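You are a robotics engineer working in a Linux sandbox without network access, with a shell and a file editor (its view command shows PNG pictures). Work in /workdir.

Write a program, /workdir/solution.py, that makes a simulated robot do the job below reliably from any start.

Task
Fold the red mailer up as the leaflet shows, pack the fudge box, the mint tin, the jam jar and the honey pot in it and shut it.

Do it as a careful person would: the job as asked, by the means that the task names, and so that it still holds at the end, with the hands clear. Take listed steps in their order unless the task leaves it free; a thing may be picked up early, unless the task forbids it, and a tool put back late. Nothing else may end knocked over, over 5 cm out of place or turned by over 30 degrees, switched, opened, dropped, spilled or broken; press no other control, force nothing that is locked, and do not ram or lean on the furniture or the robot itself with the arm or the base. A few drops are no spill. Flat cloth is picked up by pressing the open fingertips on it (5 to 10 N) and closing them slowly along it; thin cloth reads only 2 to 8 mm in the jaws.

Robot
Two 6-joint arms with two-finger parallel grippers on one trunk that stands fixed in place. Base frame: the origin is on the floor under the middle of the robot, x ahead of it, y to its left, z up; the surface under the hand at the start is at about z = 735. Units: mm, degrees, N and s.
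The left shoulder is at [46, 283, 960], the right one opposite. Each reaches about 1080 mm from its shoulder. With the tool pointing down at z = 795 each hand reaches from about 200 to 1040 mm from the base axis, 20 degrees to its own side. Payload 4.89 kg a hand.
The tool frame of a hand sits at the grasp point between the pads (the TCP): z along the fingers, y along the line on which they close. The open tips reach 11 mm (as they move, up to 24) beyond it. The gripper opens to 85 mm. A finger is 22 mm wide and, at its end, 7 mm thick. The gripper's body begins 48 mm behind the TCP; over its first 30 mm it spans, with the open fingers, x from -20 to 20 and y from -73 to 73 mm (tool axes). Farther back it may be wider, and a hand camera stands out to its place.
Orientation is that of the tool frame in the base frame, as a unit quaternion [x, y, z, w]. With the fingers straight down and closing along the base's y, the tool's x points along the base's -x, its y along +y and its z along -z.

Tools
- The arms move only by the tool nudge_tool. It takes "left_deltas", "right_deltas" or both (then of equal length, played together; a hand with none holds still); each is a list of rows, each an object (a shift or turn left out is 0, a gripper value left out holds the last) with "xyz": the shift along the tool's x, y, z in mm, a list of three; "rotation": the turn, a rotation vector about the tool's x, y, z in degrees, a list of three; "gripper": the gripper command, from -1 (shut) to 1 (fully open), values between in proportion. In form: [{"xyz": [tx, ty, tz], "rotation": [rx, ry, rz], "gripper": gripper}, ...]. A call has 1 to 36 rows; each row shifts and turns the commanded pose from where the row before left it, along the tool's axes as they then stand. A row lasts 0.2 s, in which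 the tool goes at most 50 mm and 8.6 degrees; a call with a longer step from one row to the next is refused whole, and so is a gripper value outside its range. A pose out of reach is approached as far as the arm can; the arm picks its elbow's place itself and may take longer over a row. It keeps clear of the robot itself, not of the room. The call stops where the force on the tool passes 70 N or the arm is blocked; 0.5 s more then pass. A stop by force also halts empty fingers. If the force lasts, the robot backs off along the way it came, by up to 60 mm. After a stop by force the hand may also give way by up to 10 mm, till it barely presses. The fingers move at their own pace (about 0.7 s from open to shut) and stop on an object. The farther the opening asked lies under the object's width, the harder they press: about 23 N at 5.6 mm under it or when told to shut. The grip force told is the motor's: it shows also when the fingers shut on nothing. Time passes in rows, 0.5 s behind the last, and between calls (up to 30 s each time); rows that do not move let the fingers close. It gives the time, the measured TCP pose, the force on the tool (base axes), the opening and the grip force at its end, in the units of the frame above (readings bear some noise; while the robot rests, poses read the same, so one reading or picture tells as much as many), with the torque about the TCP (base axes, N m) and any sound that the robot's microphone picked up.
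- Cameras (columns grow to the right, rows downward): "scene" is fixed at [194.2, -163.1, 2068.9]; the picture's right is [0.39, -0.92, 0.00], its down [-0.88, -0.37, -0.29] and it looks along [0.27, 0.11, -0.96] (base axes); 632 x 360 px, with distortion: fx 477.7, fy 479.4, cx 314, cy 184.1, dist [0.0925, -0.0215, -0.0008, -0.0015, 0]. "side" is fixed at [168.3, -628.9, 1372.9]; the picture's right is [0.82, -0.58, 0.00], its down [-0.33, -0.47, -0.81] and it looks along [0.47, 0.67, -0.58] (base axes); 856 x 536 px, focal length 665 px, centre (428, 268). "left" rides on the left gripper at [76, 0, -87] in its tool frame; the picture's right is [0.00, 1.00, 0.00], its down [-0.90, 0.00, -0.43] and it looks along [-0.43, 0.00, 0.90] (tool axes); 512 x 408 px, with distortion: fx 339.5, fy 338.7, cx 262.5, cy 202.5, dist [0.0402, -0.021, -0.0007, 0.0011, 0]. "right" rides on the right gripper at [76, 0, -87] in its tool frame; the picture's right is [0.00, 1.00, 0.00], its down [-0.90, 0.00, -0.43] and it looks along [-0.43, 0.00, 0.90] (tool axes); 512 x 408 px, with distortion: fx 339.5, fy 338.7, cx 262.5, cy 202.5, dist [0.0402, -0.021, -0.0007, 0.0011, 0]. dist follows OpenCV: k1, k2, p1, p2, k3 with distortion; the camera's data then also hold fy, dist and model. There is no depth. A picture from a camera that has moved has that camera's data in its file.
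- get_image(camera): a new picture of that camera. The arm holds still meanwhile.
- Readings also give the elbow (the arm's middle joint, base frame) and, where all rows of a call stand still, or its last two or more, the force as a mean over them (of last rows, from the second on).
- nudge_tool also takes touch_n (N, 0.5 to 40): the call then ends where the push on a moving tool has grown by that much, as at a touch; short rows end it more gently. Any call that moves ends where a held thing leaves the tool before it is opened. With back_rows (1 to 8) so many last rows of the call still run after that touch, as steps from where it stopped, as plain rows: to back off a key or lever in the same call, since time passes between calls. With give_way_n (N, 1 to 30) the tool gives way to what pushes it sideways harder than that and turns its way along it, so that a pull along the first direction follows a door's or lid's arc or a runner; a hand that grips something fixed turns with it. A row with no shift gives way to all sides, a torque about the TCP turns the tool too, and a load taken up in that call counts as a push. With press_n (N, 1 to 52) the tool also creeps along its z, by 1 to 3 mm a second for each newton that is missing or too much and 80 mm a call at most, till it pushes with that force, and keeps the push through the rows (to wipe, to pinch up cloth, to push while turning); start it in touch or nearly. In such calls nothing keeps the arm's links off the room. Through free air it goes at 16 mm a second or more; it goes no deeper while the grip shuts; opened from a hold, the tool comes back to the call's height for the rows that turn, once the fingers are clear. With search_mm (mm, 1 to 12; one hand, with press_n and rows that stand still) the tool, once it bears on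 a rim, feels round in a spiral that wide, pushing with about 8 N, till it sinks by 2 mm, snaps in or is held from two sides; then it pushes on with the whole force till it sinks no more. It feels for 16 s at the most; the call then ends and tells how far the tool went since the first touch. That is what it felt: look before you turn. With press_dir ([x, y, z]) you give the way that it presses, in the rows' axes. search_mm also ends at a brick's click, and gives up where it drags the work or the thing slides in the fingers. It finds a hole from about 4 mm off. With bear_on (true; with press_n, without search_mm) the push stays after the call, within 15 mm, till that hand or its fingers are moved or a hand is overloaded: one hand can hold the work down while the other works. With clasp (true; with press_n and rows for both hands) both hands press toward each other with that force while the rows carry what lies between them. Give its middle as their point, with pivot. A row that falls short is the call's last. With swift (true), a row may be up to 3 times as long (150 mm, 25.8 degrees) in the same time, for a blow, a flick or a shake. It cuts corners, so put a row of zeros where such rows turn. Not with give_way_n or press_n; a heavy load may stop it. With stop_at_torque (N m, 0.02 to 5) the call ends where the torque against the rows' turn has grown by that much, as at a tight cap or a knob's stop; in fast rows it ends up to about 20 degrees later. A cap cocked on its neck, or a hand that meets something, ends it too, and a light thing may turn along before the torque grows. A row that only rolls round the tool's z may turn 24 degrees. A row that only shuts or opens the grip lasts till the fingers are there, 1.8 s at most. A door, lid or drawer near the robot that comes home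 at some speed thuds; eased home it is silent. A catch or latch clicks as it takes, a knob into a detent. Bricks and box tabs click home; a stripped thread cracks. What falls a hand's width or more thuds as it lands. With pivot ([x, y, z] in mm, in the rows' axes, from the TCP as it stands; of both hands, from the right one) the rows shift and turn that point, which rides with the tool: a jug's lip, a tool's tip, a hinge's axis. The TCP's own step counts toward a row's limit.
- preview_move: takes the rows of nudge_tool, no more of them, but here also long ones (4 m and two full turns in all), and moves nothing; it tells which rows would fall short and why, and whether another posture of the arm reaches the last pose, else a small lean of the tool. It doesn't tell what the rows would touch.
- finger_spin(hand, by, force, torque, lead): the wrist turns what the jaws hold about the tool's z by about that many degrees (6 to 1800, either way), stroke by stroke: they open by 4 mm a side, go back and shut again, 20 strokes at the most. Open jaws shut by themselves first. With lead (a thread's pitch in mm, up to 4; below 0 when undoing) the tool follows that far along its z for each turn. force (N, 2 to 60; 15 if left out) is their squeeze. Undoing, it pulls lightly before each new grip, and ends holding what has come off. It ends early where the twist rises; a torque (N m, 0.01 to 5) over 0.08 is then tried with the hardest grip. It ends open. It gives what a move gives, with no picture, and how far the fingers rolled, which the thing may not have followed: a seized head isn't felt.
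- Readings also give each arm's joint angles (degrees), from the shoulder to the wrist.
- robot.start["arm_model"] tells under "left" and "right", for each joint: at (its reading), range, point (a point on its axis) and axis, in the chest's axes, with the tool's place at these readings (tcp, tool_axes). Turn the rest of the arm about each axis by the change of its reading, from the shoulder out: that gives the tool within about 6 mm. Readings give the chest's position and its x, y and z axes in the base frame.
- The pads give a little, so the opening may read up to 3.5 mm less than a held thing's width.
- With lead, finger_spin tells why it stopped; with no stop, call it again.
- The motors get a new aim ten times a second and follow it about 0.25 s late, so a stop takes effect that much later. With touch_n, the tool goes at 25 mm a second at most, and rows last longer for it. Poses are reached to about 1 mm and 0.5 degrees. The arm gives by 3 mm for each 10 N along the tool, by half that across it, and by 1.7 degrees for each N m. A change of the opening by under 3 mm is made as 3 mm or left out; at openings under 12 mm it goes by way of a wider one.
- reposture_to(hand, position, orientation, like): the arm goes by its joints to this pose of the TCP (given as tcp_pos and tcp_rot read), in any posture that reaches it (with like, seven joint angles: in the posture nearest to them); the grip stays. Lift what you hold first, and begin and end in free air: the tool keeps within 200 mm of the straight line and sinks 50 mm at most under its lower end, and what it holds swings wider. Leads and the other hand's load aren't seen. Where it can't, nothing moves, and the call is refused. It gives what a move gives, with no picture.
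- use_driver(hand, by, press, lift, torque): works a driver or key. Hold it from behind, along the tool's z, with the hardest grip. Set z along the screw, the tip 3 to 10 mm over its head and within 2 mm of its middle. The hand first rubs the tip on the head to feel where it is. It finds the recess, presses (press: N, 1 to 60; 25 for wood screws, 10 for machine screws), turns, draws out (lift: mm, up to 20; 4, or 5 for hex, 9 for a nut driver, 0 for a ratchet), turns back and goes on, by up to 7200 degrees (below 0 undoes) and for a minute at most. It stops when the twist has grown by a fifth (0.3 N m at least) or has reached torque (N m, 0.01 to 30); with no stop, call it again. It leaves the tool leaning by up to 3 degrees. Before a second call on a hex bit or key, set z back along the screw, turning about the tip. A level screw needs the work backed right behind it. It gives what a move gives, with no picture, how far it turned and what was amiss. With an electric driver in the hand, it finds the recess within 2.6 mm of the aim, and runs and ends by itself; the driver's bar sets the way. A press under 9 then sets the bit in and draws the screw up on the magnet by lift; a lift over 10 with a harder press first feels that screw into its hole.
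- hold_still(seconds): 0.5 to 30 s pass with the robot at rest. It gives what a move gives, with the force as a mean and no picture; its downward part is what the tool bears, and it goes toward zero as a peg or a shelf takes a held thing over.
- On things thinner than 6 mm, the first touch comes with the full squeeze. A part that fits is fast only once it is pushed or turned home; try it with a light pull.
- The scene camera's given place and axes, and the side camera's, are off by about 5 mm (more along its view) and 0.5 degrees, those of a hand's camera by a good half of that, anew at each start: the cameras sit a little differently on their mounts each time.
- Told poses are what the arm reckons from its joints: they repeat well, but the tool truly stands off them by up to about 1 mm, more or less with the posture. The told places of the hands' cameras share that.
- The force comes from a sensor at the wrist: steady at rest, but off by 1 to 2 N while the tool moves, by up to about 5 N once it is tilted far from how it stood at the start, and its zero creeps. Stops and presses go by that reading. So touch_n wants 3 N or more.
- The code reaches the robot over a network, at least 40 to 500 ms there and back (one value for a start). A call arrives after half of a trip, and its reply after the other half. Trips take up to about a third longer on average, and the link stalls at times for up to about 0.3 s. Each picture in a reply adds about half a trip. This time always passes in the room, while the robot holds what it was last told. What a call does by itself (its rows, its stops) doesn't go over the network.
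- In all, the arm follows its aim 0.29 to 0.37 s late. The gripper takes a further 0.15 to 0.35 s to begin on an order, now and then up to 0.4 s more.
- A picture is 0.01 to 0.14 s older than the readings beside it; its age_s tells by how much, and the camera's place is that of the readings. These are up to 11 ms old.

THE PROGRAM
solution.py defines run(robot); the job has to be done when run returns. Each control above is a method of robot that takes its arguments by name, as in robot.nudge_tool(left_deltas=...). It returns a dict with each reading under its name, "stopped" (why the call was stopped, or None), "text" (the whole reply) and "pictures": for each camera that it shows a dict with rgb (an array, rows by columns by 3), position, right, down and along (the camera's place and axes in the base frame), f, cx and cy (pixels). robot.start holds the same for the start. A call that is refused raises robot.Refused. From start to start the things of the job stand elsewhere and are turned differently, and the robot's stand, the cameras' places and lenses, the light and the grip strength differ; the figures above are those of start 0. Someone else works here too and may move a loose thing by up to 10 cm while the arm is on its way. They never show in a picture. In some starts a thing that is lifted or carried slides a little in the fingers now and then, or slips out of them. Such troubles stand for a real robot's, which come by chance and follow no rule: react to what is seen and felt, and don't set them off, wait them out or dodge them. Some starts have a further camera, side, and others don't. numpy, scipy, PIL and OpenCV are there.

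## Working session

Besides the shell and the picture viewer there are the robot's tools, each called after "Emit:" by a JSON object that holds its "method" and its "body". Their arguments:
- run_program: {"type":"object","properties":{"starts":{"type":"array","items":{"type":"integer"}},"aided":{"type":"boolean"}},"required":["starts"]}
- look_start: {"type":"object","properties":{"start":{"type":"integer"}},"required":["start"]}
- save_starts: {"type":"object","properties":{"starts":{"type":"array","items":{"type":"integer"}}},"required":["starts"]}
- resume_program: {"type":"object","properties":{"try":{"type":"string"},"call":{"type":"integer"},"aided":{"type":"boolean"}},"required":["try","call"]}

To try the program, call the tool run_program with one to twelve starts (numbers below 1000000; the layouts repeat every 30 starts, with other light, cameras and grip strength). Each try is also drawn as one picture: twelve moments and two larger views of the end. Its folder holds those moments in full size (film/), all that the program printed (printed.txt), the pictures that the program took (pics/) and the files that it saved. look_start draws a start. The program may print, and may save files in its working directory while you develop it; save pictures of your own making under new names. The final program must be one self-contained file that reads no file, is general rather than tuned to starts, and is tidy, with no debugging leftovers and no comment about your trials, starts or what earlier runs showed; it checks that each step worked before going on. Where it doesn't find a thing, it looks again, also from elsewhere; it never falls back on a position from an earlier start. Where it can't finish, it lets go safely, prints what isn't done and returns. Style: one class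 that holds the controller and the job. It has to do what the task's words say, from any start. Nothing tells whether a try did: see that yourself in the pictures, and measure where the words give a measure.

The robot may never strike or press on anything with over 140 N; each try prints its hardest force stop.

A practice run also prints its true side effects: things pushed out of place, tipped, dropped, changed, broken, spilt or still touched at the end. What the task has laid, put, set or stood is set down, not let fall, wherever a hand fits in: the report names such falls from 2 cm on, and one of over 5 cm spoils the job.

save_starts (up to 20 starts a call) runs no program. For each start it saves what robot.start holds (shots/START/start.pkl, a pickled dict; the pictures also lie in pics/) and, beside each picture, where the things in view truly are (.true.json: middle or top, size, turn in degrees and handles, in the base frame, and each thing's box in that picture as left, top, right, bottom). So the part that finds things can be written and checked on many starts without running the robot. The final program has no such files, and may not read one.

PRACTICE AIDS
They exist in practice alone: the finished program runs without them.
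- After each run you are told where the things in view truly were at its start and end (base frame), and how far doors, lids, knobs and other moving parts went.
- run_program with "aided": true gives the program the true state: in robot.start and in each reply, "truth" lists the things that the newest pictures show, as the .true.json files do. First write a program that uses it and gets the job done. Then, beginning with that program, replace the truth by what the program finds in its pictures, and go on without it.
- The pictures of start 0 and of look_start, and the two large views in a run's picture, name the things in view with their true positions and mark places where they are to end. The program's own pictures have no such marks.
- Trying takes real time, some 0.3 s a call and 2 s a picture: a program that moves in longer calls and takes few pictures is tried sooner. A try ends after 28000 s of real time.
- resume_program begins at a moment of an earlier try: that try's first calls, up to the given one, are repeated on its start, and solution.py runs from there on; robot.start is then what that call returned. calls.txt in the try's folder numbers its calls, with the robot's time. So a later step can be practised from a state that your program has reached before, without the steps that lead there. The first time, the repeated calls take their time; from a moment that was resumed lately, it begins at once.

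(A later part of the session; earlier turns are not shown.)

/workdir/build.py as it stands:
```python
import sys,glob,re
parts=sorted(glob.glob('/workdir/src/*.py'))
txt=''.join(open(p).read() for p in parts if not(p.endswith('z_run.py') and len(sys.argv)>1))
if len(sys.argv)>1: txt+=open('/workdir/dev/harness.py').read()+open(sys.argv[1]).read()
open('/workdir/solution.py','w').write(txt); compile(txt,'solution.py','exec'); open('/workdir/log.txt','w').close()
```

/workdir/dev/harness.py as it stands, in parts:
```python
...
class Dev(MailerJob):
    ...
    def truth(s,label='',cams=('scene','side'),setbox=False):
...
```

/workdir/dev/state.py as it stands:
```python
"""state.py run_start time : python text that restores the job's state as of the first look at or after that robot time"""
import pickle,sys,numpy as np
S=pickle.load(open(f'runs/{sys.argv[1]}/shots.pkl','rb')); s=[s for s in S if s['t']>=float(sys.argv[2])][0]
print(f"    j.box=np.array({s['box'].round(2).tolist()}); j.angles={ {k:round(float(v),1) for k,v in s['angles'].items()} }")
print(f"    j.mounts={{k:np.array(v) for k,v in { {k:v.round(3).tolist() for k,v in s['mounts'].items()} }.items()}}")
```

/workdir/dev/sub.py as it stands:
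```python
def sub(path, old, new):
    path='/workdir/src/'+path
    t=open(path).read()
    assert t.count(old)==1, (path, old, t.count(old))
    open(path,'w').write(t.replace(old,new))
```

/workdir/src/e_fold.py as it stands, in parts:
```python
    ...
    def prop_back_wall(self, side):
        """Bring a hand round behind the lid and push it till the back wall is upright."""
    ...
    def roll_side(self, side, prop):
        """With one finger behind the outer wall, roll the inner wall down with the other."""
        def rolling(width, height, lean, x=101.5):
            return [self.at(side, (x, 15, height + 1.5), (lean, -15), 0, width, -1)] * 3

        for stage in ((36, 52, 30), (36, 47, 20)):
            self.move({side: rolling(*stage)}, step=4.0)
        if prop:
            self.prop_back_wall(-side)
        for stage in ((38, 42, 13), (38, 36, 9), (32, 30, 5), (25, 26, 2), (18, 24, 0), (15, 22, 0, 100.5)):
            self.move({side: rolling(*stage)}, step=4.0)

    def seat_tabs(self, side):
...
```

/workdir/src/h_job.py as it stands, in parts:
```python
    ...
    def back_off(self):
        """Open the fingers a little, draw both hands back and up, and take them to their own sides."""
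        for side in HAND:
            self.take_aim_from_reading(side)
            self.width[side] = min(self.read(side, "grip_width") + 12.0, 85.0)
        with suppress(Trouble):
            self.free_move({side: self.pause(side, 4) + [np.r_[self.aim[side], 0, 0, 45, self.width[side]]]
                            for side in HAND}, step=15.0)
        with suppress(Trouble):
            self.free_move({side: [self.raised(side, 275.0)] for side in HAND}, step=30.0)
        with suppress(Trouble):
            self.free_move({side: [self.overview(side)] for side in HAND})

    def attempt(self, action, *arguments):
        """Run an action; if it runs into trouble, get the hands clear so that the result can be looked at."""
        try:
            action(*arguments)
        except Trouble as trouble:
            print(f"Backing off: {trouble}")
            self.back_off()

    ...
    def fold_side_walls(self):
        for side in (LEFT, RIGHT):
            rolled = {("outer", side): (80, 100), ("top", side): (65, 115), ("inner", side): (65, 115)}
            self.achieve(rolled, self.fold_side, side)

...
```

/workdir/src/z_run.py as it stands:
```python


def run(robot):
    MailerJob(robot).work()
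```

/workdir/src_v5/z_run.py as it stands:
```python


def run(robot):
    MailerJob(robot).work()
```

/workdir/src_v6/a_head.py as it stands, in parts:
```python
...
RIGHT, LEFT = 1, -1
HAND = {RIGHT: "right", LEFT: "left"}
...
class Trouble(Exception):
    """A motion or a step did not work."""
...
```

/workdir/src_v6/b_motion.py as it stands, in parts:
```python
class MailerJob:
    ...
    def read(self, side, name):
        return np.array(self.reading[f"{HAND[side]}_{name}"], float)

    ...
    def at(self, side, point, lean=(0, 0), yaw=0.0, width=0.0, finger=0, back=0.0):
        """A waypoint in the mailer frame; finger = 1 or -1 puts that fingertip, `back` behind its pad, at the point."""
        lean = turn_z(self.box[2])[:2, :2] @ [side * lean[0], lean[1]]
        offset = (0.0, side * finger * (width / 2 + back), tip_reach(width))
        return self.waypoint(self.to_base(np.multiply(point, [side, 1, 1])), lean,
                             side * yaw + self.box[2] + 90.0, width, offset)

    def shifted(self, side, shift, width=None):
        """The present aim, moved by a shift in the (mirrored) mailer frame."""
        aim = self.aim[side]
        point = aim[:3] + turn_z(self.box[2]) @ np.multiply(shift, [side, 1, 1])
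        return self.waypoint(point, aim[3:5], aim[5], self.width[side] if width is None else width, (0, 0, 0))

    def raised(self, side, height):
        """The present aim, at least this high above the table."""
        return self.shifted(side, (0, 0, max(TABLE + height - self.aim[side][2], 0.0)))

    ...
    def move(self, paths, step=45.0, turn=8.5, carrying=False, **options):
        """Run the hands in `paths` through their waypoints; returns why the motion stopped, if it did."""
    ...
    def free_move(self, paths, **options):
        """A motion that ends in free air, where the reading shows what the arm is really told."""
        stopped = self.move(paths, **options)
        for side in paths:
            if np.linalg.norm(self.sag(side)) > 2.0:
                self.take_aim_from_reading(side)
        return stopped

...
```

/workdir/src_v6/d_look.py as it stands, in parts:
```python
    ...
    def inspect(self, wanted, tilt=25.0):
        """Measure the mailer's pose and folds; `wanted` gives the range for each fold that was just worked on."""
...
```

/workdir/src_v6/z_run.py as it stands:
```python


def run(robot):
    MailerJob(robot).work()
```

```bash
cd /workdir && python3 build.py && timeout 550 python3 dev/f2.py 26,5,25,7,28,0 full 2>&1 | cut -c1-150 | tail -50; SOL=/workdir/dev/final_064.py timeout 200 python3 dev/f2.py 26,25 full 2>&1 | cut -c1-150 | tail -20
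```

```text
   strokes 1
   ['_nn:7', 'look:15', 'side_views:641'] {'right trunk x': 145}
   ['_nn:7', 'rest:794', 'fold_front_wall:917'] {'right trunk x': 143}
   ['_nn:7', 'fold_front_wall:921', 'attempt:1292'] {'right trunk x': 105, 'right j3': 15}
   ['_nn:7', 'raise_edge:831', 'fold_front_wall:922'] {'right trunk x': 125}
   ['_nn:7', 'raise_edge:835', 'fold_front_wall:922'] {'right trunk x': 129}
   ['_nn:7', 'raise_edge:845', 'fold_front_wall:922'] {'right trunk x': 129}
   ['_nn:7', 'fold_front_wall:923', 'attempt:1292'] {'right trunk x': 138}
   ['_nn:7', 'crease:852', 'fold_front_wall:928'] {'right trunk x': 139}
   ['_nn:7', 'fold_front_wall:929', 'attempt:1292'] {'right trunk x': 158}
   ['_nn:7', 'fold_front_wall:930', 'attempt:1292'] {'right trunk x': 152}
   ['_nn:7', 'look:15', 'side_views:641'] {'right trunk x': 143}
   ['_nn:7', 'push_back:940', 'fold_long_walls:1311'] {'right trunk x': 133}
   ['_nn:7', 'push_back:941', 'fold_long_walls:1311'] {'right trunk x': 141}
   ['_nn:7', 'look:15', 'side_views:641'] {'left WALL': 27}
start 7 edge 287 [498.  -9.  30.]
   shift honey pot [603. 355.] [522. 400.]
   shift mint tin [ 455. -291.] [ 477. -410.]
   shift fudge box [ 586. -204.] [ 672. -320.]
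   strokes 3
   ['_nn:7', 'hold:777', 'hold_side_strip:782'] {'left j3': 14, 'left trunk x': 153}
   ['_nn:7', 'hold:779', 'hold_side_strip:782'] {'left j3': 14}
   ['_nn:7', 'let_go:798', 'fold_back_wall:895'] {'left j3': 14}
   ['_nn:7', 'fold_front_wall:921', 'attempt:1292'] {'right trunk x': 139}
   ['_nn:7', 'raise_edge:831', 'fold_front_wall:922'] {'right trunk x': 139}
   ['_nn:7', 'raise_edge:835', 'fold_front_wall:922'] {'right trunk x': 142}
   ['_nn:7', 'raise_edge:845', 'fold_front_wall:922'] {'right trunk x': 142}
   ['_nn:7', 'fold_front_wall:923', 'attempt:1292'] {'right trunk x': 151}
   ['_nn:7', 'hold:777', 'hold_side_strip:782'] {'left j3': 14, 'left trunk x': 153}
   ['_nn:7', 'hold:779', 'hold_side_strip:782'] {'left j3': 14}
   ['_nn:7', 'crease:852', 'fold_front_wall:928'] {'right trunk x': 152}
   ['_nn:7', 'fold_front_wall:930', 'attempt:1292'] {'right trunk x': 166}
   ['_nn:7', 'let_go:798', 'fold_front_wall:931'] {'left j3': 14}
   ['_nn:7', 'push_back:940', 'fold_long_walls:1311'] {'right trunk x': 145}
   ['_nn:7', 'push_back:941', 'fold_long_walls:1311'] {'right trunk x': 153}
start 28 edge 334 [ 606. -190.  -26.]
   shift honey pot [584. 137.] [704. 250.]
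   shift jam jar [403.  90.] [464. 340.]
   shift fudge box [ 450. -344.] [ 479. -470.]
   strokes 2
   ['_nn:7', 'fold_front_wall:921', 'attempt:1292'] {'right trunk x': 151}
   ['_nn:7', 'raise_edge:831', 'fold_front_wall:922'] {'right trunk x': 170}
   ['_nn:7', 'look:15', 'side_views:641'] {'left WALL': 26}
start 0 edge 383 [537. -25. -55.]
   shift fudge box [ 611. -328.] [ 693. -365.]
   shift honey pot [602. 253.] [588. 385.]
   shift mint tin [ 505. -269.] [ 498. -425.]
   strokes 1
   ['_nn:7', 'crease_tuck:1213', 'shut_lid:1267'] {'left trunk x': 163}
hash 998b5b69f354956514fa008294f4953a
start 25 edge 282 [ 426.  -87. -104.]
   shift fudge box [ 613. -439.] [ 607. -470.]
   shift jam jar [363. 159.] [532. 340.]
   shift mint tin [ 496. -323.] [ 487. -470.]
   strokes 1
   ['_nn:7', 'look:15', 'side_views:641'] {'right trunk x': 145}
   ['_nn:7', 'rest:794', 'fold_front_wall:917'] {'right trunk x': 143}
   ['_nn:7', 'fold_front_wall:921', 'attempt:1279'] {'right trunk x': 105, 'right j3': 15}
   ['_nn:7', 'raise_edge:831', 'fold_front_wall:922'] {'right trunk x': 125}
   ['_nn:7', 'raise_edge:835', 'fold_front_wall:922'] {'right trunk x': 129}
   ['_nn:7', 'raise_edge:845', 'fold_front_wall:922'] {'right trunk x': 129}
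   ['_nn:7', 'fold_front_wall:923', 'attempt:1279'] {'right trunk x': 138}
   ['_nn:7', 'crease:852', 'fold_front_wall:928'] {'right trunk x': 139}
   ['_nn:7', 'fold_front_wall:929', 'attempt:1279'] {'right trunk x': 158}
   ['_nn:7', 'fold_front_wall:930', 'attempt:1279'] {'right trunk x': 152}
   ['_nn:7', 'look:15', 'side_views:641'] {'right trunk x': 143}
   ['_nn:7', 'push_back:940', 'fold_long_walls:1298'] {'right trunk x': 133}
   ['_nn:7', 'push_back:941', 'fold_long_walls:1298'] {'right trunk x': 141}
   ['_nn:7', 'look:15', 'side_views:641'] {'left WALL': 27}
hash ccb3ef5a472be53fee0b29363a79537b
```

```bash
cd /workdir && sed -n 148,167p runs/066_start120/moves.txt | cut -c1-220; grep -n "" runs/066_start120/calls.txt | sed -n 195,207p | cut -c1-150; python3 dev/state.py 066_start120 440
```

```text
c185 raise_edge t453.5 L tip[216.9 -0.9 73.3] e[-1.9 0.1 -1. ] F[0.1 0.1 0.1] w0.0 
c186 stand_side t456.2 L tip[217.8 -8.7 10.6] e[-1.3 -0.9 0.4] F[1. 1.9 1.2] w0.0 
c188 stand_side t465.5 L tip[101.7 -7.2 69.9] e[-0.8 -0.1 0.5] F[1.6 1.4 3. ] w42.1 
c189 roll_side t468.2 L tip[85.6 13.5 62.7] e[-0.3 -0.2 0.2] F[1.5 0.2 2.9] w36.8 
c190 roll_side t469.9 L tip[84.3 14.3 55.5] e[-0.3 0.2 0.9] F[0.5 1.7 2.3] w36.8 
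c192 prop_back_wall t475.5 R tip[35.1 178.8 177.5] e[0.1 -0.6 0.1] F[1.5 -0.7 -0.8] w0.0 
c193 prop_back_wall t478.0 R tip[35.4 54.7 208.2] e[0.4 -0.9 0.2] F[1.4 -0.5 -0.6] w0.0 
c194 roll_side t479.8 L tip[82.5 13.9 48. ] e[-0.4 -0.4 0.5] F[-0.1 -0.2 1.6] w36.3 
c195 roll_side t481.5 L tip[82.1 14.2 41.1] e[-0.5 -0.2 0.9] F[-0.2 0.6 1.4] w36.3 
c196 roll_side t483.2 L tip[85.1 14.2 33.4] e[-0.4 -0.4 0.6] F[-1.3 0.2 1.6] w32.0 
c197 roll_side t484.9 L tip[88.5 14. 29.9] e[-0.4 -0.7 1.9] F[-2.2 -1.3 3.8] w26.0 
c198 roll_side t486.5 L tip[92.4 14.5 28.2] e[-0.2 -0.2 2.6] F[-0.3 -1.3 6.7] w22.1 
c199 roll_side t488.6 L tip[93.9 14.6 26. ] e[0.8 -0.2 2.5] F[2.3 -1.3 7.3] w18.9 
!! c199 fold_side > g
>> Backing off: injected before seat_tabs
c200 back_off t492.1 R tip[35.4 70. 250.8] e[-0.1 0.2 0.4] F[1.2 -1.1 -1.2] w12.0 L tip[93.  2.5 68.1] e[-0.5 -0.6 -2.2] F[-0.3 -0.6 -0.8] w32.0 
c201 back_off t494.5 R tip[35.5 69.9 251.5] e[-0.1 0.2 -0.4] F[1.2 -1. -1.5] w12.0 L tip[92.5  3.6 252.2] e[-0.5 1.2 -0.1] F[-0.3 -0.7 -0.9] w32.9 
c202 back_off t498.2 R tip[328.4 -44.1 405.8] e[-0.3 0.3 0.2] F[-0.1 -0.6 -0.5] w85.1 L tip[360.1 -39.2 405.9] e[-1.2 1.8 0.3] F[-0.2 -0.6 0.6] w85.1 
c203 look t501.7 R tip[188.1 -14.8 358.5] e[-0.1 1.1 0.9] F[0.1 -0.9 0.1] w85.1 L tip[188.5 -14.4 358.1] e[0.3 -0.3 0.5] F[0.3 -0.1 0.4] w85.1 
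== t502 c205 inspect:fold_side box[475.6 102.7 -96. ] err[-0.4  0.7 -0. ] tilt0 [211 168]/[238 188] FW=88/88 BW=88 TUCK=4/4 rFE=92 rBE=94 lFE=95/90 lBE=94/89 lO=49/48 lT=42/14 lI=79/79
195:195 481.5 s nudge_tool
196:196 483.2 s nudge_tool
197:197 484.9 s nudge_tool
198:198 486.5 s nudge_tool
199:199 488.6 s nudge_tool
200:200 492.1 s nudge_tool
201:201 494.5 s nudge_tool
202:202 498.2 s nudge_tool
203:203 501.7 s nudge_tool
204:204 502.2 s get_image
205:205 502.7 s get_image
206:206 510.3 s nudge_tool
207:207 513.7 s nudge_tool
    j.box=np.array([495.89, -16.03, -89.72]); j.angles={'base': 0.0, 'front': 88.7, 'back': 85.4, 'lid': 0.6, 'tuck': 3.5, ('front ear', 1): 92.9, ('front ear', -1): 94.9, ('back ear', 1): 95.1, ('back ear', -1): 94.0, ('wing', 1): 0.0, ('wing', -1): 0.0, ('outer', 1): 0.0, ('outer', -1): 0.0, ('top', 1): 0.0, ('top', -1): 0.0, ('inner', 1): 0.0, ('inner', -1): 0.0}
    j.mounts={k:np.array(v) for k,v in {'right': [0.342, 1.576, 0.807, 0.311, -0.057, 0.178], 'left': [-0.37, 2.507, -4.253, 0.222, -0.49, -0.111]}.items()}
```

```bash
cd /workdir && python3 - <<'EOF'
import sys; sys.path.insert(0,'dev')
from sub import sub
sub('h_job.py','''        """Open the fingers a little, draw both hands back and up, and take them to their own sides."""''','''        """Open the fingers a little, draw both hands back, open them wide and take them up and to their own sides."""''')
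sub('h_job.py','''            self.free_move({side: [self.raised(side, 275.0)] for side in HAND}, step=30.0)
''','''            self.free_move({side: [self.shifted(side, (0, 0, 0), 85)] * 5 for side in HAND})
            self.free_move({side: [self.raised(side, 275.0)] for side in HAND}, step=30.0)
''')
EOF
cat > dev/x14.py <<'EOF'
def state120(j):
    j.box=np.array([495.89, -16.03, -89.72]); j.angles={'base': 0.0, 'front': 88.7, 'back': 85.4, 'lid': 0.6, 'tuck': 3.5, ('front ear', 1): 92.9, ('front ear', -1): 94.9, ('back ear', 1): 95.1, ('back ear', -1): 94.0, ('wing', 1): 0.0, ('wing', -1): 0.0, ('outer', 1): 0.0, ('outer', -1): 0.0, ('top', 1): 0.0, ('top', -1): 0.0, ('inner', 1): 0.0, ('inner', -1): 0.0}
    j.mounts={k:np.array(v) for k,v in {'right': [0.342, 1.576, 0.807, 0.311, -0.057, 0.178], 'left': [-0.37, 2.507, -4.253, 0.222, -0.49, -0.111]}.items()}
def where(j,label,cams=('scene','side')):
    keep=j.box.copy(); j.quiet=True; j.truth(label,cams=cams); j.box=keep
def experiment(j):
    state120(j); j.both=False; j.verbose=True
    j.aim[RIGHT][5]=90; j.aim[LEFT][5]=0
    where(j,'start')
    j.back_off(); where(j,'backed')
    side=LEFT
    rolled = {("outer", side): (80, 100), ("top", side): (65, 115), ("inner", side): (65, 115)}
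    j.inspect(rolled)
    m=j.move
    def traced(paths,**k):
        r=m(paths,**k)
        if inspect.stack()[1].function in('roll_side','stand_side','prop_back_wall'): where(j,'  ',('side','left'))
        return r
    j.move=traced
    j.attempt(j.fold_side,side); where(j,'end')
EOF
python3 build.py dev/x14.py; ls runs/066_start120/pics | head; ls start0/pics
```

```text
000_left.json
000_left.png
000_right.json
000_right.png
000_scene.json
000_scene.png
000_side.json
000_side.png
002_right.json
002_right.png
000_left.json
000_left.png
000_right.json
000_right.png
000_scene.json
000_scene.png
000_side.json
000_side.png
```

Emit:
{"method": "resume_program", "body": {"try": "066_start120", "call": 199, "aided": true}}

```text
start 120: the program ran to its end; ended at 581 s after 58 calls; force stops 0; side effects: none; picture: runs/072_start120/film.png
truly, at the start (base frame, mm): red mailer middle [537.0, -26.0, 736.0], turned -55.0 degrees; fudge box middle [611.0, -328.0, 746.0], turned -150.0 degrees; red mailer inside top [540.0, -23.0, 738.0], turned -55.0 degrees; mint tin middle [504.0, -269.0, 747.0], turned -69.0 degrees; jam jar middle [707.0, 338.0, 753.0], turned -12.0 degrees; honey pot middle [602.0, 253.0, 753.0], turned -37.0 degrees; red mailer right front ear middle [533.0, -179.0, 736.0], turned to -0.0 degrees (shut 90.0, open 0.0); red mailer left lid wing middle [624.0, 172.0, 736.0], turned to 0.0 degrees (shut 90.0, open 0.0); red mailer right inner wall middle [652.0, -188.0, 736.0], turned to 0.0 degrees (shut 90.0, open 0.0); red mailer right wall top middle [632.0, -160.0, 736.0], turned to 0.0 degrees (shut 90.0, open 0.0); red mailer right outer wall middle [612.0, -132.0, 736.0], turned to 0.0 degrees (shut 90.0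, open 0.0); red mailer left back ear middle [540.0, 127.0, 736.0], turned to 0.0 degrees (shut 90.0, open 0.0); red mailer front wall middle [461.0, -79.0, 736.0], turned to 0.0 degrees (shut 90.0, open 0.0); red mailer left inner wall middle [421.0, 137.0, 736.0], turned to 0.0 degrees (shut 90.0, open 0.0); red mailer left wall top middle [441.0, 109.0, 736.0], turned to 0.0 degrees (shut 90.0, open 0.0); red mailer lid middle [687.0, 81.0, 736.0], turned to -0.0 degrees (shut 90.0, open 0.0)
truly, at the end (base frame, mm): red mailer middle [482.0, -18.0, 736.0], turned -92.0 degrees; fudge box middle [690.0, -365.0, 746.0], turned -90.0 degrees; red mailer inside top [486.0, -18.0, 738.0], turned -92.0 degrees; mint tin middle [511.0, -424.0, 747.0], turned -69.0 degrees; jam jar middle [707.0, 338.0, 753.0], turned -12.0 degrees; honey pot middle [601.0, 385.0, 753.0], turned -37.0 degrees; red mailer left lid wing middle [537.0, 90.0, 860.0], turned to 13.4 degrees (shut 90.0, open 0.0); red mailer left wall top middle [485.0, 77.0, 800.0], turned to 89.5 degrees (shut 90.0, open 0.0); red mailer left outer wall middle [485.0, 80.0, 768.0], turned to 89.6 degrees (shut 90.0, open 0.0); red mailer left front ear middle [450.0, 78.0, 768.0], turned to 90.0 degrees (shut 90.0, open 0.0); red mailer left inner wall middle [485.0, 73.0, 769.0], turned to 89.8 degrees (shut 90.0, open 0.0); red mailer right lid wing middle [535.0, -130.0, 860.0], turned to 0.2 degrees (shut 90.0, open 0.0); red mailer tuck flap middle [531.0, -20.0, 947.0], turned to 7.5 degrees (shut 90.0, open 0.0); red mailer lid middle [539.0, -20.0, 859.0], turned to 1.5 degrees (shut 90.0, open 0.0); red mailer front wall middle [419.0, -16.0, 768.0], turned to 88.0 degrees (shut 90.0, open 0.0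); red mailer back wall middle [543.0, -20.0, 768.0], turned to 91.2 degrees (shut 90.0, open 0.0)
truly, parts that move: red mailer right front ear turns from 90 (shut) to 0 (open) degrees: -0 at the start, -34.6 to 169.6 on the way, 95.2 at the end; red mailer left lid wing turns from 90 (shut) to 0 (open) degrees: 0 at the start, -1.7 to 13.4 on the way, 13.4 at the end; red mailer right inner wall turns from 90 (shut) to 0 (open) degrees: 0 at the start, 0 to 0.9 on the way, 0.9 at the end; red mailer right wall top turns from 90 (shut) to 0 (open) degrees: 0 at the start, 0 to 1.1 on the way, 1.1 at the end; red mailer right outer wall turns from 90 (shut) to 0 (open) degrees: 0 at the start, 0 to 0.4 on the way, 0.3 at the end; red mailer left back ear turns from 90 (shut) to 0 (open) degrees: 0 at the start, -49 to 165.4 on the way, 90 at the end; red mailer front wall turns from 90 (shut) to 0 (open) degrees: 0 at the start, 0 to 150.2 on the way, 88 at the end; red mailer left inner wall turns from 90 (shut) to 0 (open) degrees: 0 at the start, 0 to 139.8 on the way, 89.8 at the end
```

```bash
cd /workdir && cut -c1-190 runs/072_start120/moves.txt | grep -v '^t[0-9]'; ls runs/072_start120/pics
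```

```text
----------- 15:56:49
== start [494.0, -13.0, 736.0] -91.0 tilt 0 BW=91 FW=88 lBE=90 lFE=90 lI=130 lW=-2 lO=90 lT=35 LID=3 TUCK=4
c3 back_off t492.8 R tip[35.2 70.5 250.3] e[-0.3 0.6 -0.4] F[1.4 -0.9 -1.1] w12.0 L tip[93.1 3.2 67.8] e[-0.5 0.1 -2.7] F[-0.5 -0.6 -1.1] w31.5 
c4 back_off t495.5 R tip[35.3 74.7 263.4] e[-0.2 0.3 -0.1] F[1.5 -1. -1.2] w85.1 L tip[93.2 0.1 79.7] e[0.1 0.1 -0.2] F[-0.3 -0.5 -0.6] w84.9 
c5 back_off t497.8 R tip[35.5 74.6 264.1] e[0.  0.2 -0.6] F[1.2 -0.7 -1. ] w85.1 L tip[92.5 -0.2 264.6] e[-0.6 -0.2 0.3] F[-0.2 -0.1 -0.9] w84.9 
c6 back_off t501.4 R tip[328.5 -44.1 406.2] e[-0.2 0.3 0.6] F[0.4 -1. -0.2] w85.1 L tip[360.5 -40.8 406.2] e[-0.8 0.2 0.7] F[-0.1 -0.4 0.9] w84.9 
== backed [483.0, -17.0, 736.0] -90.0 tilt 0 lI=79 lT=16 TUCK=4
c9 look t506.0 R tip[187.8 -15.3 357.9] e[-0.4 0.6 0.3] F[0.2 -0.7 0.3] w85.1 L tip[187.3 -13.4 358.3] e[-0.9 0.7 0.8] F[0.1 0.2 0.6] w84.9 
== t506 c11 inspect:experiment box[483.  -17.  -90.4] err[ 0.   0.  -0.4] tilt0 [205 178]/[218 198] FW=88 BW=90 TUCK=4/4 rFE=92/95 rBE=95/96 lFE=95/90 lBE=94 lO=51/52 lT=19/16 lI=82/79
c12 traced t511.1 R tip[210.2 -10.3 150. ] e[0.2 -0.2 -0.1] F[-0.5 -0.5 0.3] w40.5 L tip[210.  -9.9 150.7] e[-0.1 0.1 0.7] F[0.7 -0.  0.6] w40.5 
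c13 traced t514.4 R tip[28. -5.5 11.7] e[0. -0.5 0.5] F[-1.1 -0.8 1.2] w23.7 
c14 traced t516.5 R tip[28. -4.7 7.3] e[0. 0. 0.] F[-0.5 -3.7 32. ] w25.3 
c15 traced t520.0 L tip[162.2 -8.1 55.1] e[-0.2 -0.8 0.8] F[0.7 1.9 0.9] w25.3 
c16 traced t524.5 L tip[98. -7.8 53.3] e[-0. -0.6 0.4] F[1. 1.4 1.2] w42.3 
==    [483.0, -17.0, 736.0] -90.0 tilt 0 BW=90 FW=88 lBE=89 lFE=90 lI=95 lO=69 lT=18 rBE=96 rFE=95
c19 traced t529.0 L tip[85.9 13.9 62.3] e[-0.1 0.2 -0.2] F[1.5 -0.  0.8] w36.8 
==    [483.0, -17.0, 736.0] -90.0 tilt 0 BW=90 FW=88 lBE=89 lFE=90 lI=81 lO=88 lT=16 rBE=96 rFE=95
c22 traced t531.7 L tip[84.1 14.1 54.6] e[-0.5 -0. -0. ] F[1.1 -0.2 -0.1] w36.8 
==    [483.0, -17.0, 736.0] -90.0 tilt 0 BW=90 FW=88 lBE=89 lFE=90 lI=95 lO=88 lT=19 rBE=96 rFE=95
c26 traced t538.1 R tip[34.6 179.3 177.4] e[-0.3 -0.1 0. ] F[1.4 -0.9 -0.3] w0.0 
c27 traced t540.6 R tip[35.4 55.3 208.5] e[0.4 -0.1 0.5] F[2. -0.6 -0.7] w0.0 
==    [482.0, -27.0, 736.0] -91.0 tilt 0 BW=91 FW=88 lBE=89 lFE=89 lI=101 lO=76 lT=19 LID=3 TUCK=4
c30 traced t543.3 L tip[81. 14.5 52.6] e[-1.7 0.2 4.8] F[-2.4 0.3 9.3] w38.0 
==    [482.0, -27.0, 736.0] -91.0 tilt 0 BW=92 FW=91 lBE=90 lFE=100 lI=106 lO=81 lT=18 LID=2 TUCK=4
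c33 traced t546.0 L tip[80.1 14.4 50. ] e[-2.2 -0.2 9.3] F[-1.6 -2.7 20.3] w38.9 
==    [482.0, -27.0, 736.0] -91.0 tilt 0 BW=92 FW=92 lBE=90 lFE=98 lI=115 lO=84 lT=13 LID=2 TUCK=4
c36 traced t549.2 L tip[80.1 14.5 47.1] e[-4.8 -0.2 13.8] F[-7.6 -7.5 30.1] w36.1 
==    [482.0, -27.0, 736.0] -91.0 tilt 0 BW=92 FW=92 lBE=89 lFE=89 lI=113 lO=85 lT=20 LID=2 TUCK=4
c39 traced t551.9 L tip[81. 15.4 47. ] e[-7.1 0.5 18.4] F[-15.  -6.6 38.6] w32.0 
==    [483.0, -24.0, 736.0] -91.0 tilt 0 BW=92 FW=92 lBE=89 lFE=89 lI=110 lO=85 lT=24 TUCK=10
c42 traced t554.4 L tip[83. 15.8 46.7] e[-8.3 0.9 20.2] F[-16.8 -4.7 42. ] w32.9 
==    [483.0, -22.0, 736.0] -91.0 tilt 0 BW=92 FW=92 lBE=89 lFE=89 lI=108 lW=2 lO=85 lT=27 TUCK=18
c45 traced t556.9 L tip[83.3 15.8 45.6] e[-8.4 0.9 21.1] F[-18.  -6.4 46.2] w32.9 
==    [483.0, -22.0, 736.0] -91.0 tilt 0 BW=91 FW=92 lBE=89 lFE=89 lI=104 lW=4 lO=85 lT=32 TUCK=19
c48 traced t560.0 L tip[85.2 14.1 48.3] e[-6.6 0.3 19.1] F[-13.3  0.4 39.5] w32.4 
c49 traced t562.1 L tip[85.3 14.3 46.6] e[-7.7 -0. 29.3] F[-14.8 -2.4 63.7] w30.4 
c50 traced t564.6 L tip[93.7 13.6 18.9] e[-0.3 -0.2 3. ] F[1.8 -0.4 8.1] w17.2 
c51 traced t567.0 L tip[95.2 13.6 18. ] e[0.8 -0.3 2.1] F[3.2 -1.  5. ] w9.9 
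c52 traced t568.9 L tip[94.1 12.8 15.1] e[-0.1 -0.9 8.4] F[1.4 -2.2 22.3] w13.6 
c53 traced t571.2 L tip[94.6 13.2 14.9] e[0.3 -0.5 8.2] F[0.2 6.8 21.1] w9.9 
c54 traced t573.2 L tip[93.7 13.2 13.1] e[-0.5 -0.3 11. ] F[-1.1 0.5 27.4] w13.6 heard: click, click
c55 traced t575.9 R tip[220.3 59.2 270.1] e[0.3 -0.9 0.1] F[-0.3 -0.8 -0.2] w0.0 
c56 traced t580.0 L tip[209.8 -8.6 151.1] e[-0.3 1.4 1.2] F[0.1 -0.1 0.4] w39.6 
== end [482.0, -18.0, 736.0] -92.0 tilt 0 FW=88 lBE=90 lFE=90 lI=90 lW=13 lO=90 lT=90 TUCK=8
real 103 robot 580
241_scene.json
241_scene.png
242_side.json
242_side.png
247_scene.json
247_scene.png
248_side.json
248_side.png
250_right.json
250_right.png
251_left.json
251_left.png
257_side.json
257_side.png
258_left.json
258_left.png
261_side.json
261_side.png
262_left.json
262_left.png
264_side.json
264_side.png
265_left.json
265_left.png
269_side.json
269_side.png
270_left.json
270_left.png
272_side.json
272_side.png
273_left.json
273_left.png
275_side.json
275_side.png
276_left.json
276_left.png
278_side.json
278_side.png
279_left.json
279_left.png
281_side.json
281_side.png
282_left.json
282_left.png
284_side.json
284_side.png
285_left.json
285_left.png
288_side.json
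288_side.png
289_left.json
289_left.png
299_scene.json
299_scene.png
300_side.json
300_side.png
```

```bash
cd /workdir && python3 - <<'EOF'
import sys; sys.path.insert(0,'dev')
from sub import sub
sub('e_fold.py','''        for stage in ((36, 52, 30), (36, 47, 20)):
            self.move({side: rolling(*stage)}, step=4.0)
        if prop:
            self.prop_back_wall(-side)
        for stage in ((38, 42, 13), (38, 36, 9), (32, 30, 5), (25, 26, 2), (18, 24, 0), (15, 22, 0, 100.5)):
            self.move({side: rolling(*stage)}, step=4.0)
''','''        # The other hand can leave once the roll springs against both fingers, which a creased one does later.
        gripped = 5 if self.angles["inner", side] > 55.0 else 2
        for number, stage in enumerate([(36, 52, 30), (36, 47, 20), (38, 42, 13), (38, 36, 9), (32, 30, 5),
                                        (25, 26, 2), (18, 24, 0), (15, 22, 0, 100.5)]):
            if prop and number == gripped:
                self.prop_back_wall(-side)
            self.move({side: rolling(*stage)}, step=4.0)
''')
EOF
python3 build.py dev/x14.py
```

```text
(no output)
```

Emit:
{"method": "resume_program", "body": {"try": "066_start120", "call": 199, "aided": true}}

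```text
start 120: the program ran to its end; ended at 583 s after 58 calls; force stops 0; side effects: none; picture: runs/073_start120/film.png
truly, at the start (base frame, mm): red mailer middle [537.0, -26.0, 736.0], turned -55.0 degrees; fudge box middle [611.0, -328.0, 746.0], turned -150.0 degrees; red mailer inside top [540.0, -23.0, 738.0], turned -55.0 degrees; mint tin middle [504.0, -269.0, 747.0], turned -69.0 degrees; jam jar middle [707.0, 338.0, 753.0], turned -12.0 degrees; honey pot middle [602.0, 253.0, 753.0], turned -37.0 degrees; red mailer right front ear middle [533.0, -179.0, 736.0], turned to -0.0 degrees (shut 90.0, open 0.0); red mailer left lid wing middle [624.0, 172.0, 736.0], turned to 0.0 degrees (shut 90.0, open 0.0); red mailer right inner wall middle [652.0, -188.0, 736.0], turned to 0.0 degrees (shut 90.0, open 0.0); red mailer right wall top middle [632.0, -160.0, 736.0], turned to 0.0 degrees (shut 90.0, open 0.0); red mailer right outer wall middle [612.0, -132.0, 736.0], turned to 0.0 degrees (shut 90.0, open 0.0); red mailer left back ear middle [540.0, 127.0, 736.0], turned to 0.0 degrees (shut 90.0, open 0.0); red mailer front wall middle [461.0, -79.0, 736.0], turned to 0.0 degrees (shut 90.0, open 0.0); red mailer left inner wall middle [421.0, 137.0, 736.0], turned to 0.0 degrees (shut 90.0, open 0.0); red mailer left wall top middle [441.0, 109.0, 736.0], turned to 0.0 degrees (shut 90.0, open 0.0); red mailer lid middle [687.0, 81.0, 736.0], turned to -0.0 degrees (shut 90.0, open 0.0)
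truly, at the end (base frame, mm): red mailer middle [478.0, -17.0, 736.0], turned -92.0 degrees; fudge box middle [690.0, -365.0, 746.0], turned -90.0 degrees; red mailer inside top [482.0, -17.0, 738.0], turned -92.0 degrees; mint tin middle [511.0, -424.0, 747.0], turned -69.0 degrees; jam jar middle [707.0, 338.0, 753.0], turned -12.0 degrees; honey pot middle [601.0, 385.0, 753.0], turned -37.0 degrees; red mailer left lid wing middle [539.0, 92.0, 860.0], turned to -1.4 degrees (shut 90.0, open 0.0); red mailer left wall top middle [481.0, 78.0, 800.0], turned to 79.0 degrees (shut 90.0, open 0.0); red mailer left outer wall middle [481.0, 81.0, 768.0], turned to 89.7 degrees (shut 90.0, open 0.0); red mailer left inner wall middle [481.0, 74.0, 770.0], turned to 100.2 degrees (shut 90.0, open 0.0); red mailer left front ear middle [446.0, 79.0, 768.0], turned to 89.7 degrees (shut 90.0, open 0.0); red mailer right lid wing middle [532.0, -129.0, 860.0], turned to 0.2 degrees (shut 90.0, open 0.0); red mailer tuck flap middle [530.0, -19.0, 947.0], turned to 3.7 degrees (shut 90.0, open 0.0); red mailer lid middle [536.0, -19.0, 859.0], turned to 1.4 degrees (shut 90.0, open 0.0); red mailer front wall middle [416.0, -15.0, 768.0], turned to 88.2 degrees (shut 90.0, open 0.0); red mailer back wall middle [539.0, -19.0, 768.0], turned to 91.2 degrees (shut 90.0, open 0.0)
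truly, parts that move: red mailer right front ear turns from 90 (shut) to 0 (open) degrees: -0 at the start, -0 to 95.4 on the way, 95.3 at the end; red mailer left lid wing turns from 90 (shut) to 0 (open) degrees: 0 at the start, -1.7 to 0 on the way, -1.4 at the end; red mailer right inner wall turns from 90 (shut) to 0 (open) degrees: 0 at the start, 0 to 1 on the way, 1 at the end; red mailer right wall top turns from 90 (shut) to 0 (open) degrees: 0 at the start, 0 to 1.2 on the way, 1.2 at the end; red mailer right outer wall turns from 90 (shut) to 0 (open) degrees: 0 at the start, 0 to 0.4 on the way, 0.4 at the end; red mailer left back ear turns from 90 (shut) to 0 (open) degrees: 0 at the start, 0 to 90.1 on the way, 89.7 at the end; red mailer front wall turns from 90 (shut) to 0 (open) degrees: 0 at the start, 0 to 88.3 on the way, 88.2 at the end; red mailer left inner wall turns from 90 (shut) to 0 (open) degrees: 0 at the start, 0 to 131.6 on the way, 100.2 at the end
```

```bash
cd /workdir && cut -c1-190 runs/073_start120/moves.txt | grep -v '^t[0-9]' | tail -36
```

```text
c12 traced t512.1 R tip[210.2 -10.8 150.6] e[0.2 -0.7 0.5] F[-0.4 -0.7 0.3] w40.7 L tip[209.8 -10.7 150.3] e[-0.1 -0.8 0.2] F[0. 0.1 0.7] w40.5 
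c13 traced t515.4 R tip[27.2 -5.2 11.5] e[-0.8 -0.2 0.3] F[-0.5 -0.6 1. ] w23.7 
c14 traced t517.5 R tip[27.2 -4.8 7.3] e[0. 0. 0.] F[-0.5 -3.1 32.2] w25.3 
c15 traced t521.0 L tip[164.5 -7.8 57.6] e[-0.3 -0.6 0.2] F[0.7 1.6 0.8] w29.2 
c16 traced t525.4 L tip[98.6 -6.9 58.2] e[0.4 0.1 0.6] F[1.4 1. 0.7] w42.1 
==    [482.0, -17.0, 736.0] -90.0 tilt 0 BW=89 FW=88 lBE=89 lFE=90 lI=89 lO=70 lT=17 rBE=96 rFE=95
c19 traced t529.9 L tip[86.1 14.3 62.2] e[0.3 0.4 -0.2] F[1.7 1.3 1.4] w35.2 
==    [482.0, -17.0, 736.0] -90.0 tilt 0 BW=89 FW=88 lBE=89 lFE=90 lI=81 lO=88 lT=16 rBE=96 rFE=95
c22 traced t532.6 L tip[84.5 14.8 54.2] e[-0.  0.7 -0.3] F[1.2 0.7 0.6] w35.2 
==    [482.0, -17.0, 736.0] -90.0 tilt 0 BW=89 FW=88 lBE=89 lFE=90 lI=96 lO=88 lT=19 rBE=96 rFE=95
c25 traced t535.2 L tip[83.3 15.1 47.2] e[0.2 0.5 -0.6] F[1.3 -0.1 1. ] w38.4 
==    [482.0, -17.0, 736.0] -90.0 tilt 0 BW=89 FW=88 lBE=89 lFE=90 lI=105 lO=87 lT=20 rBE=96 rFE=95
c28 traced t537.9 L tip[82.6 15.3 40. ] e[-0.2 0.6 -0.5] F[0.7 0.3 0.7] w38.4 
==    [482.0, -17.0, 736.0] -90.0 tilt 0 BW=89 FW=88 lBE=89 lFE=90 lI=112 lO=87 lT=21 rBE=96 rFE=95
c31 traced t540.6 L tip[85.3 15.7 32.5] e[-0.3 0.9 -0.3] F[-1.1 -1.3 0. ] w31.5 
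==    [482.0, -17.0, 736.0] -90.0 tilt 0 BW=89 FW=88 lBE=89 lFE=89 lI=123 lO=88 lT=23 rBE=96 rFE=95
c35 traced t547.1 R tip[34.4 179. 177.9] e[-0.7 -0.4 0.5] F[1.6 -0.5 -0.4] w0.0 
c36 traced t549.6 R tip[34.7 55.2 208.5] e[-0.4 -0.3 0.5] F[1.4 0. -0.7] w0.0 
==    [481.0, -16.0, 737.0] -91.0 tilt 0 BW=91 FW=88 lBE=90 lFE=89 lI=123 lW=-2 lO=88 lT=23 LID=3 TUCK=4
c39 traced t553.0 L tip[89. 16.3 27.9] e[-0.  1.4 -0.1] F[-1. -0.7 0.5] w25.3 
==    [480.0, -15.0, 736.0] -91.0 tilt 0 BW=91 FW=88 lBE=90 lFE=90 lI=131 lO=90 lT=24 LID=2 TUCK=4
c42 traced t555.5 L tip[93. 16.3 26. ] e[0.4 1.3 0.4] F[-0.3 -1.1 2.3] w20.0 
==    [479.0, -13.0, 736.0] -92.0 tilt 0 BW=91 FW=88 lBE=90 lFE=90 lI=131 lO=90 lT=32 LID=2 TUCK=4
c45 traced t558.6 L tip[94.1 16.4 25.1] e[1.1 1.3 1.5] F[1.8 -1.1 3.8] w17.7 
==    [479.0, -13.0, 736.0] -92.0 tilt 0 BW=91 FW=88 lBE=90 lFE=90 lI=129 lO=90 lT=38 LID=2 TUCK=4
c48 traced t561.7 L tip[93.6 15.1 28.4] e[0.5 1. 0.3] F[-0.2 -1.1 1.7] w16.8 
c49 traced t563.9 L tip[94.5 15. 19.6] e[0.2 1. 3.5] F[1.6 -0.9 8.2] w16.1 
c50 traced t565.8 L tip[94.8 14. 17.8] e[0.4 0.3 9.3] F[1.5 -0.9 25.4] w15.6 
c51 traced t568.1 L tip[95.9 14.3 17. ] e[1.4 0.6 8.6] F[5.3 2.4 19.6] w10.3 
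c52 traced t570.0 L tip[94.3 14.2 15.1] e[0.  0.6 10.7] F[0.2 -1.3 28.6] w14.0 
c53 traced t572.3 L tip[95.3 14.5 14.4] e[1.  0.8 10. ] F[2.6 2.7 36.1] w10.3 
c54 traced t575.2 L tip[95.3 14.2 14.8] e[1.1 0.7 10.5] F[-0.4 -0.5 1.8] w13.6 heard: click, click
c55 traced t578.1 R tip[219.6 59.9 270.6] e[-0.4 -0.1 0.6] F[-0.2 -0.6 0. ] w0.0 
c56 traced t582.4 L tip[210.  -8.6 150.3] e[-0.  1.3 0.2] F[0.2 0.2 0.3] w40.7 
== end [478.0, -17.0, 736.0] -92.0 tilt 0 FW=88 lBE=90 lFE=90 lI=100 lO=90 lT=79 TUCK=4
real 111 robot 582
```

```bash
cd /workdir && python3 - <<'EOF'
t=open('dev/x14.py').read()
t=t[:t.index('def experiment')]+'''
def experiment(j):
    state120(j); j.both=False; j.verbose=True
    j.aim[RIGHT][5]=90; j.aim[LEFT][5]=0
    real=j.seat_tabs; n={LEFT:0,RIGHT:0}
    def partial(side):
        n[side]+=1
        if n[side]>1: return real(side)
        j.move({side: [j.at(side, (93.0, 14, 28), (0, -38), 0, 15)]}, step=6.0, turn=4.0)
        j.move({side: [j.at(side, (94.3, 14, 16), (0, -38), 0, 14)] * 3}, step=4.0)
        j.move({side: [j.shifted(side, (0, 0, -5), 14)] * 5}); where(j,'abort',('side',))
        raise Trouble('injected')
    j.seat_tabs=partial
    j.attempt(j.seat_tabs,LEFT)
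    j.inspect({("outer", LEFT): (80, 100), ("top", LEFT): (65, 115), ("inner", LEFT): (65, 115)})
    j.fold_side_walls(); where(j,'end')
'''
open('dev/x15.py','w').write(t)
EOF
python3 build.py dev/x15.py
```

```text
(no output)
```

Emit:
{"method": "resume_program", "body": {"try": "066_start120", "call": 199, "aided": true}}

```text
start 120: the program ran to its end; ended at 737 s after 103 calls; force stops 0; side effects: none; picture: runs/074_start120/film.png
truly, at the start (base frame, mm): red mailer middle [537.0, -26.0, 736.0], turned -55.0 degrees; fudge box middle [611.0, -328.0, 746.0], turned -150.0 degrees; red mailer inside top [540.0, -23.0, 738.0], turned -55.0 degrees; mint tin middle [504.0, -269.0, 747.0], turned -69.0 degrees; jam jar middle [707.0, 338.0, 753.0], turned -12.0 degrees; honey pot middle [602.0, 253.0, 753.0], turned -37.0 degrees; red mailer right front ear middle [533.0, -179.0, 736.0], turned to -0.0 degrees (shut 90.0, open 0.0); red mailer left lid wing middle [624.0, 172.0, 736.0], turned to 0.0 degrees (shut 90.0, open 0.0); red mailer right inner wall middle [652.0, -188.0, 736.0], turned to 0.0 degrees (shut 90.0, open 0.0); red mailer right wall top middle [632.0, -160.0, 736.0], turned to 0.0 degrees (shut 90.0, open 0.0); red mailer right outer wall middle [612.0, -132.0, 736.0], turned to 0.0 degrees (shut 90.0, open 0.0); red mailer left back ear middle [540.0, 127.0, 736.0], turned to 0.0 degrees (shut 90.0, open 0.0); red mailer front wall middle [461.0, -79.0, 736.0], turned to 0.0 degrees (shut 90.0, open 0.0); red mailer left inner wall middle [421.0, 137.0, 736.0], turned to 0.0 degrees (shut 90.0, open 0.0); red mailer left wall top middle [441.0, 109.0, 736.0], turned to 0.0 degrees (shut 90.0,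 open 0.0); red mailer lid middle [687.0, 81.0, 736.0], turned to -0.0 degrees (shut 90.0, open 0.0)
truly, at the end (base frame, mm): red mailer middle [453.0, -19.0, 736.0], turned -94.0 degrees; fudge box middle [690.0, -365.0, 746.0], turned -90.0 degrees; red mailer inside top [457.0, -20.0, 738.0], turned -94.0 degrees; mint tin middle [511.0, -424.0, 747.0], turned -69.0 degrees; jam jar middle [707.0, 338.0, 753.0], turned -12.0 degrees; honey pot middle [601.0, 385.0, 753.0], turned -37.0 degrees; red mailer tuck flap middle [512.0, -23.0, 947.0], turned to 3.6 degrees (shut 90.0, open 0.0); red mailer right lid wing middle [507.0, -134.0, 860.0], turned to 0.2 degrees (shut 90.0, open 0.0); red mailer left lid wing middle [521.0, 87.0, 860.0], turned to -1.4 degrees (shut 90.0, open 0.0); red mailer lid middle [514.0, -23.0, 859.0], turned to -0.6 degrees (shut 90.0, open 0.0); red mailer right wall top middle [447.0, -115.0, 800.0], turned to 84.8 degrees (shut 90.0, open 0.0); red mailer left wall top middle [458.0, 76.0, 799.0], turned to 92.7 degrees (shut 90.0, open 0.0); red mailer right outer wall middle [446.0, -118.0, 768.0], turned to 89.6 degrees (shut 90.0, open 0.0); red mailer right inner wall middle [447.0, -111.0, 769.0], turned to 94.6 degrees (shut 90.0, open 0.0); red mailer left outer wall middle [459.0, 79.0, 768.0], turned to 89.6 degrees (shut 90.0, open 0.0); red mailer left front ear middle [424.0, 77.0, 767.0], turned to 89.9 degrees (shut 90.0, open 0.0)
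truly, parts that move: red mailer right front ear turns from 90 (shut) to 0 (open) degrees: -0 at the start, -0 to 95.3 on the way, 89.6 at the end; red mailer left lid wing turns from 90 (shut) to 0 (open) degrees: 0 at the start, -1.8 to 0 on the way, -1.4 at the end; red mailer right inner wall turns from 90 (shut) to 0 (open) degrees: 0 at the start, 0 to 139.2 on the way, 94.6 at the end; red mailer right wall top turns from 90 (shut) to 0 (open) degrees: 0 at the start, 0 to 85.9 on the way, 84.8 at the end; red mailer right outer wall turns from 90 (shut) to 0 (open) degrees: 0 at the start, 0 to 90.5 on the way, 89.6 at the end; red mailer left back ear turns from 90 (shut) to 0 (open) degrees: 0 at the start, 0 to 90.1 on the way, 89.8 at the end; red mailer front wall turns from 90 (shut) to 0 (open) degrees: 0 at the start, 0 to 89.4 on the way, 89.4 at the end; red mailer left inner wall turns from 90 (shut) to 0 (open) degrees: 0 at the start, 0 to 131.4 on the way, 86.7 at the end
```

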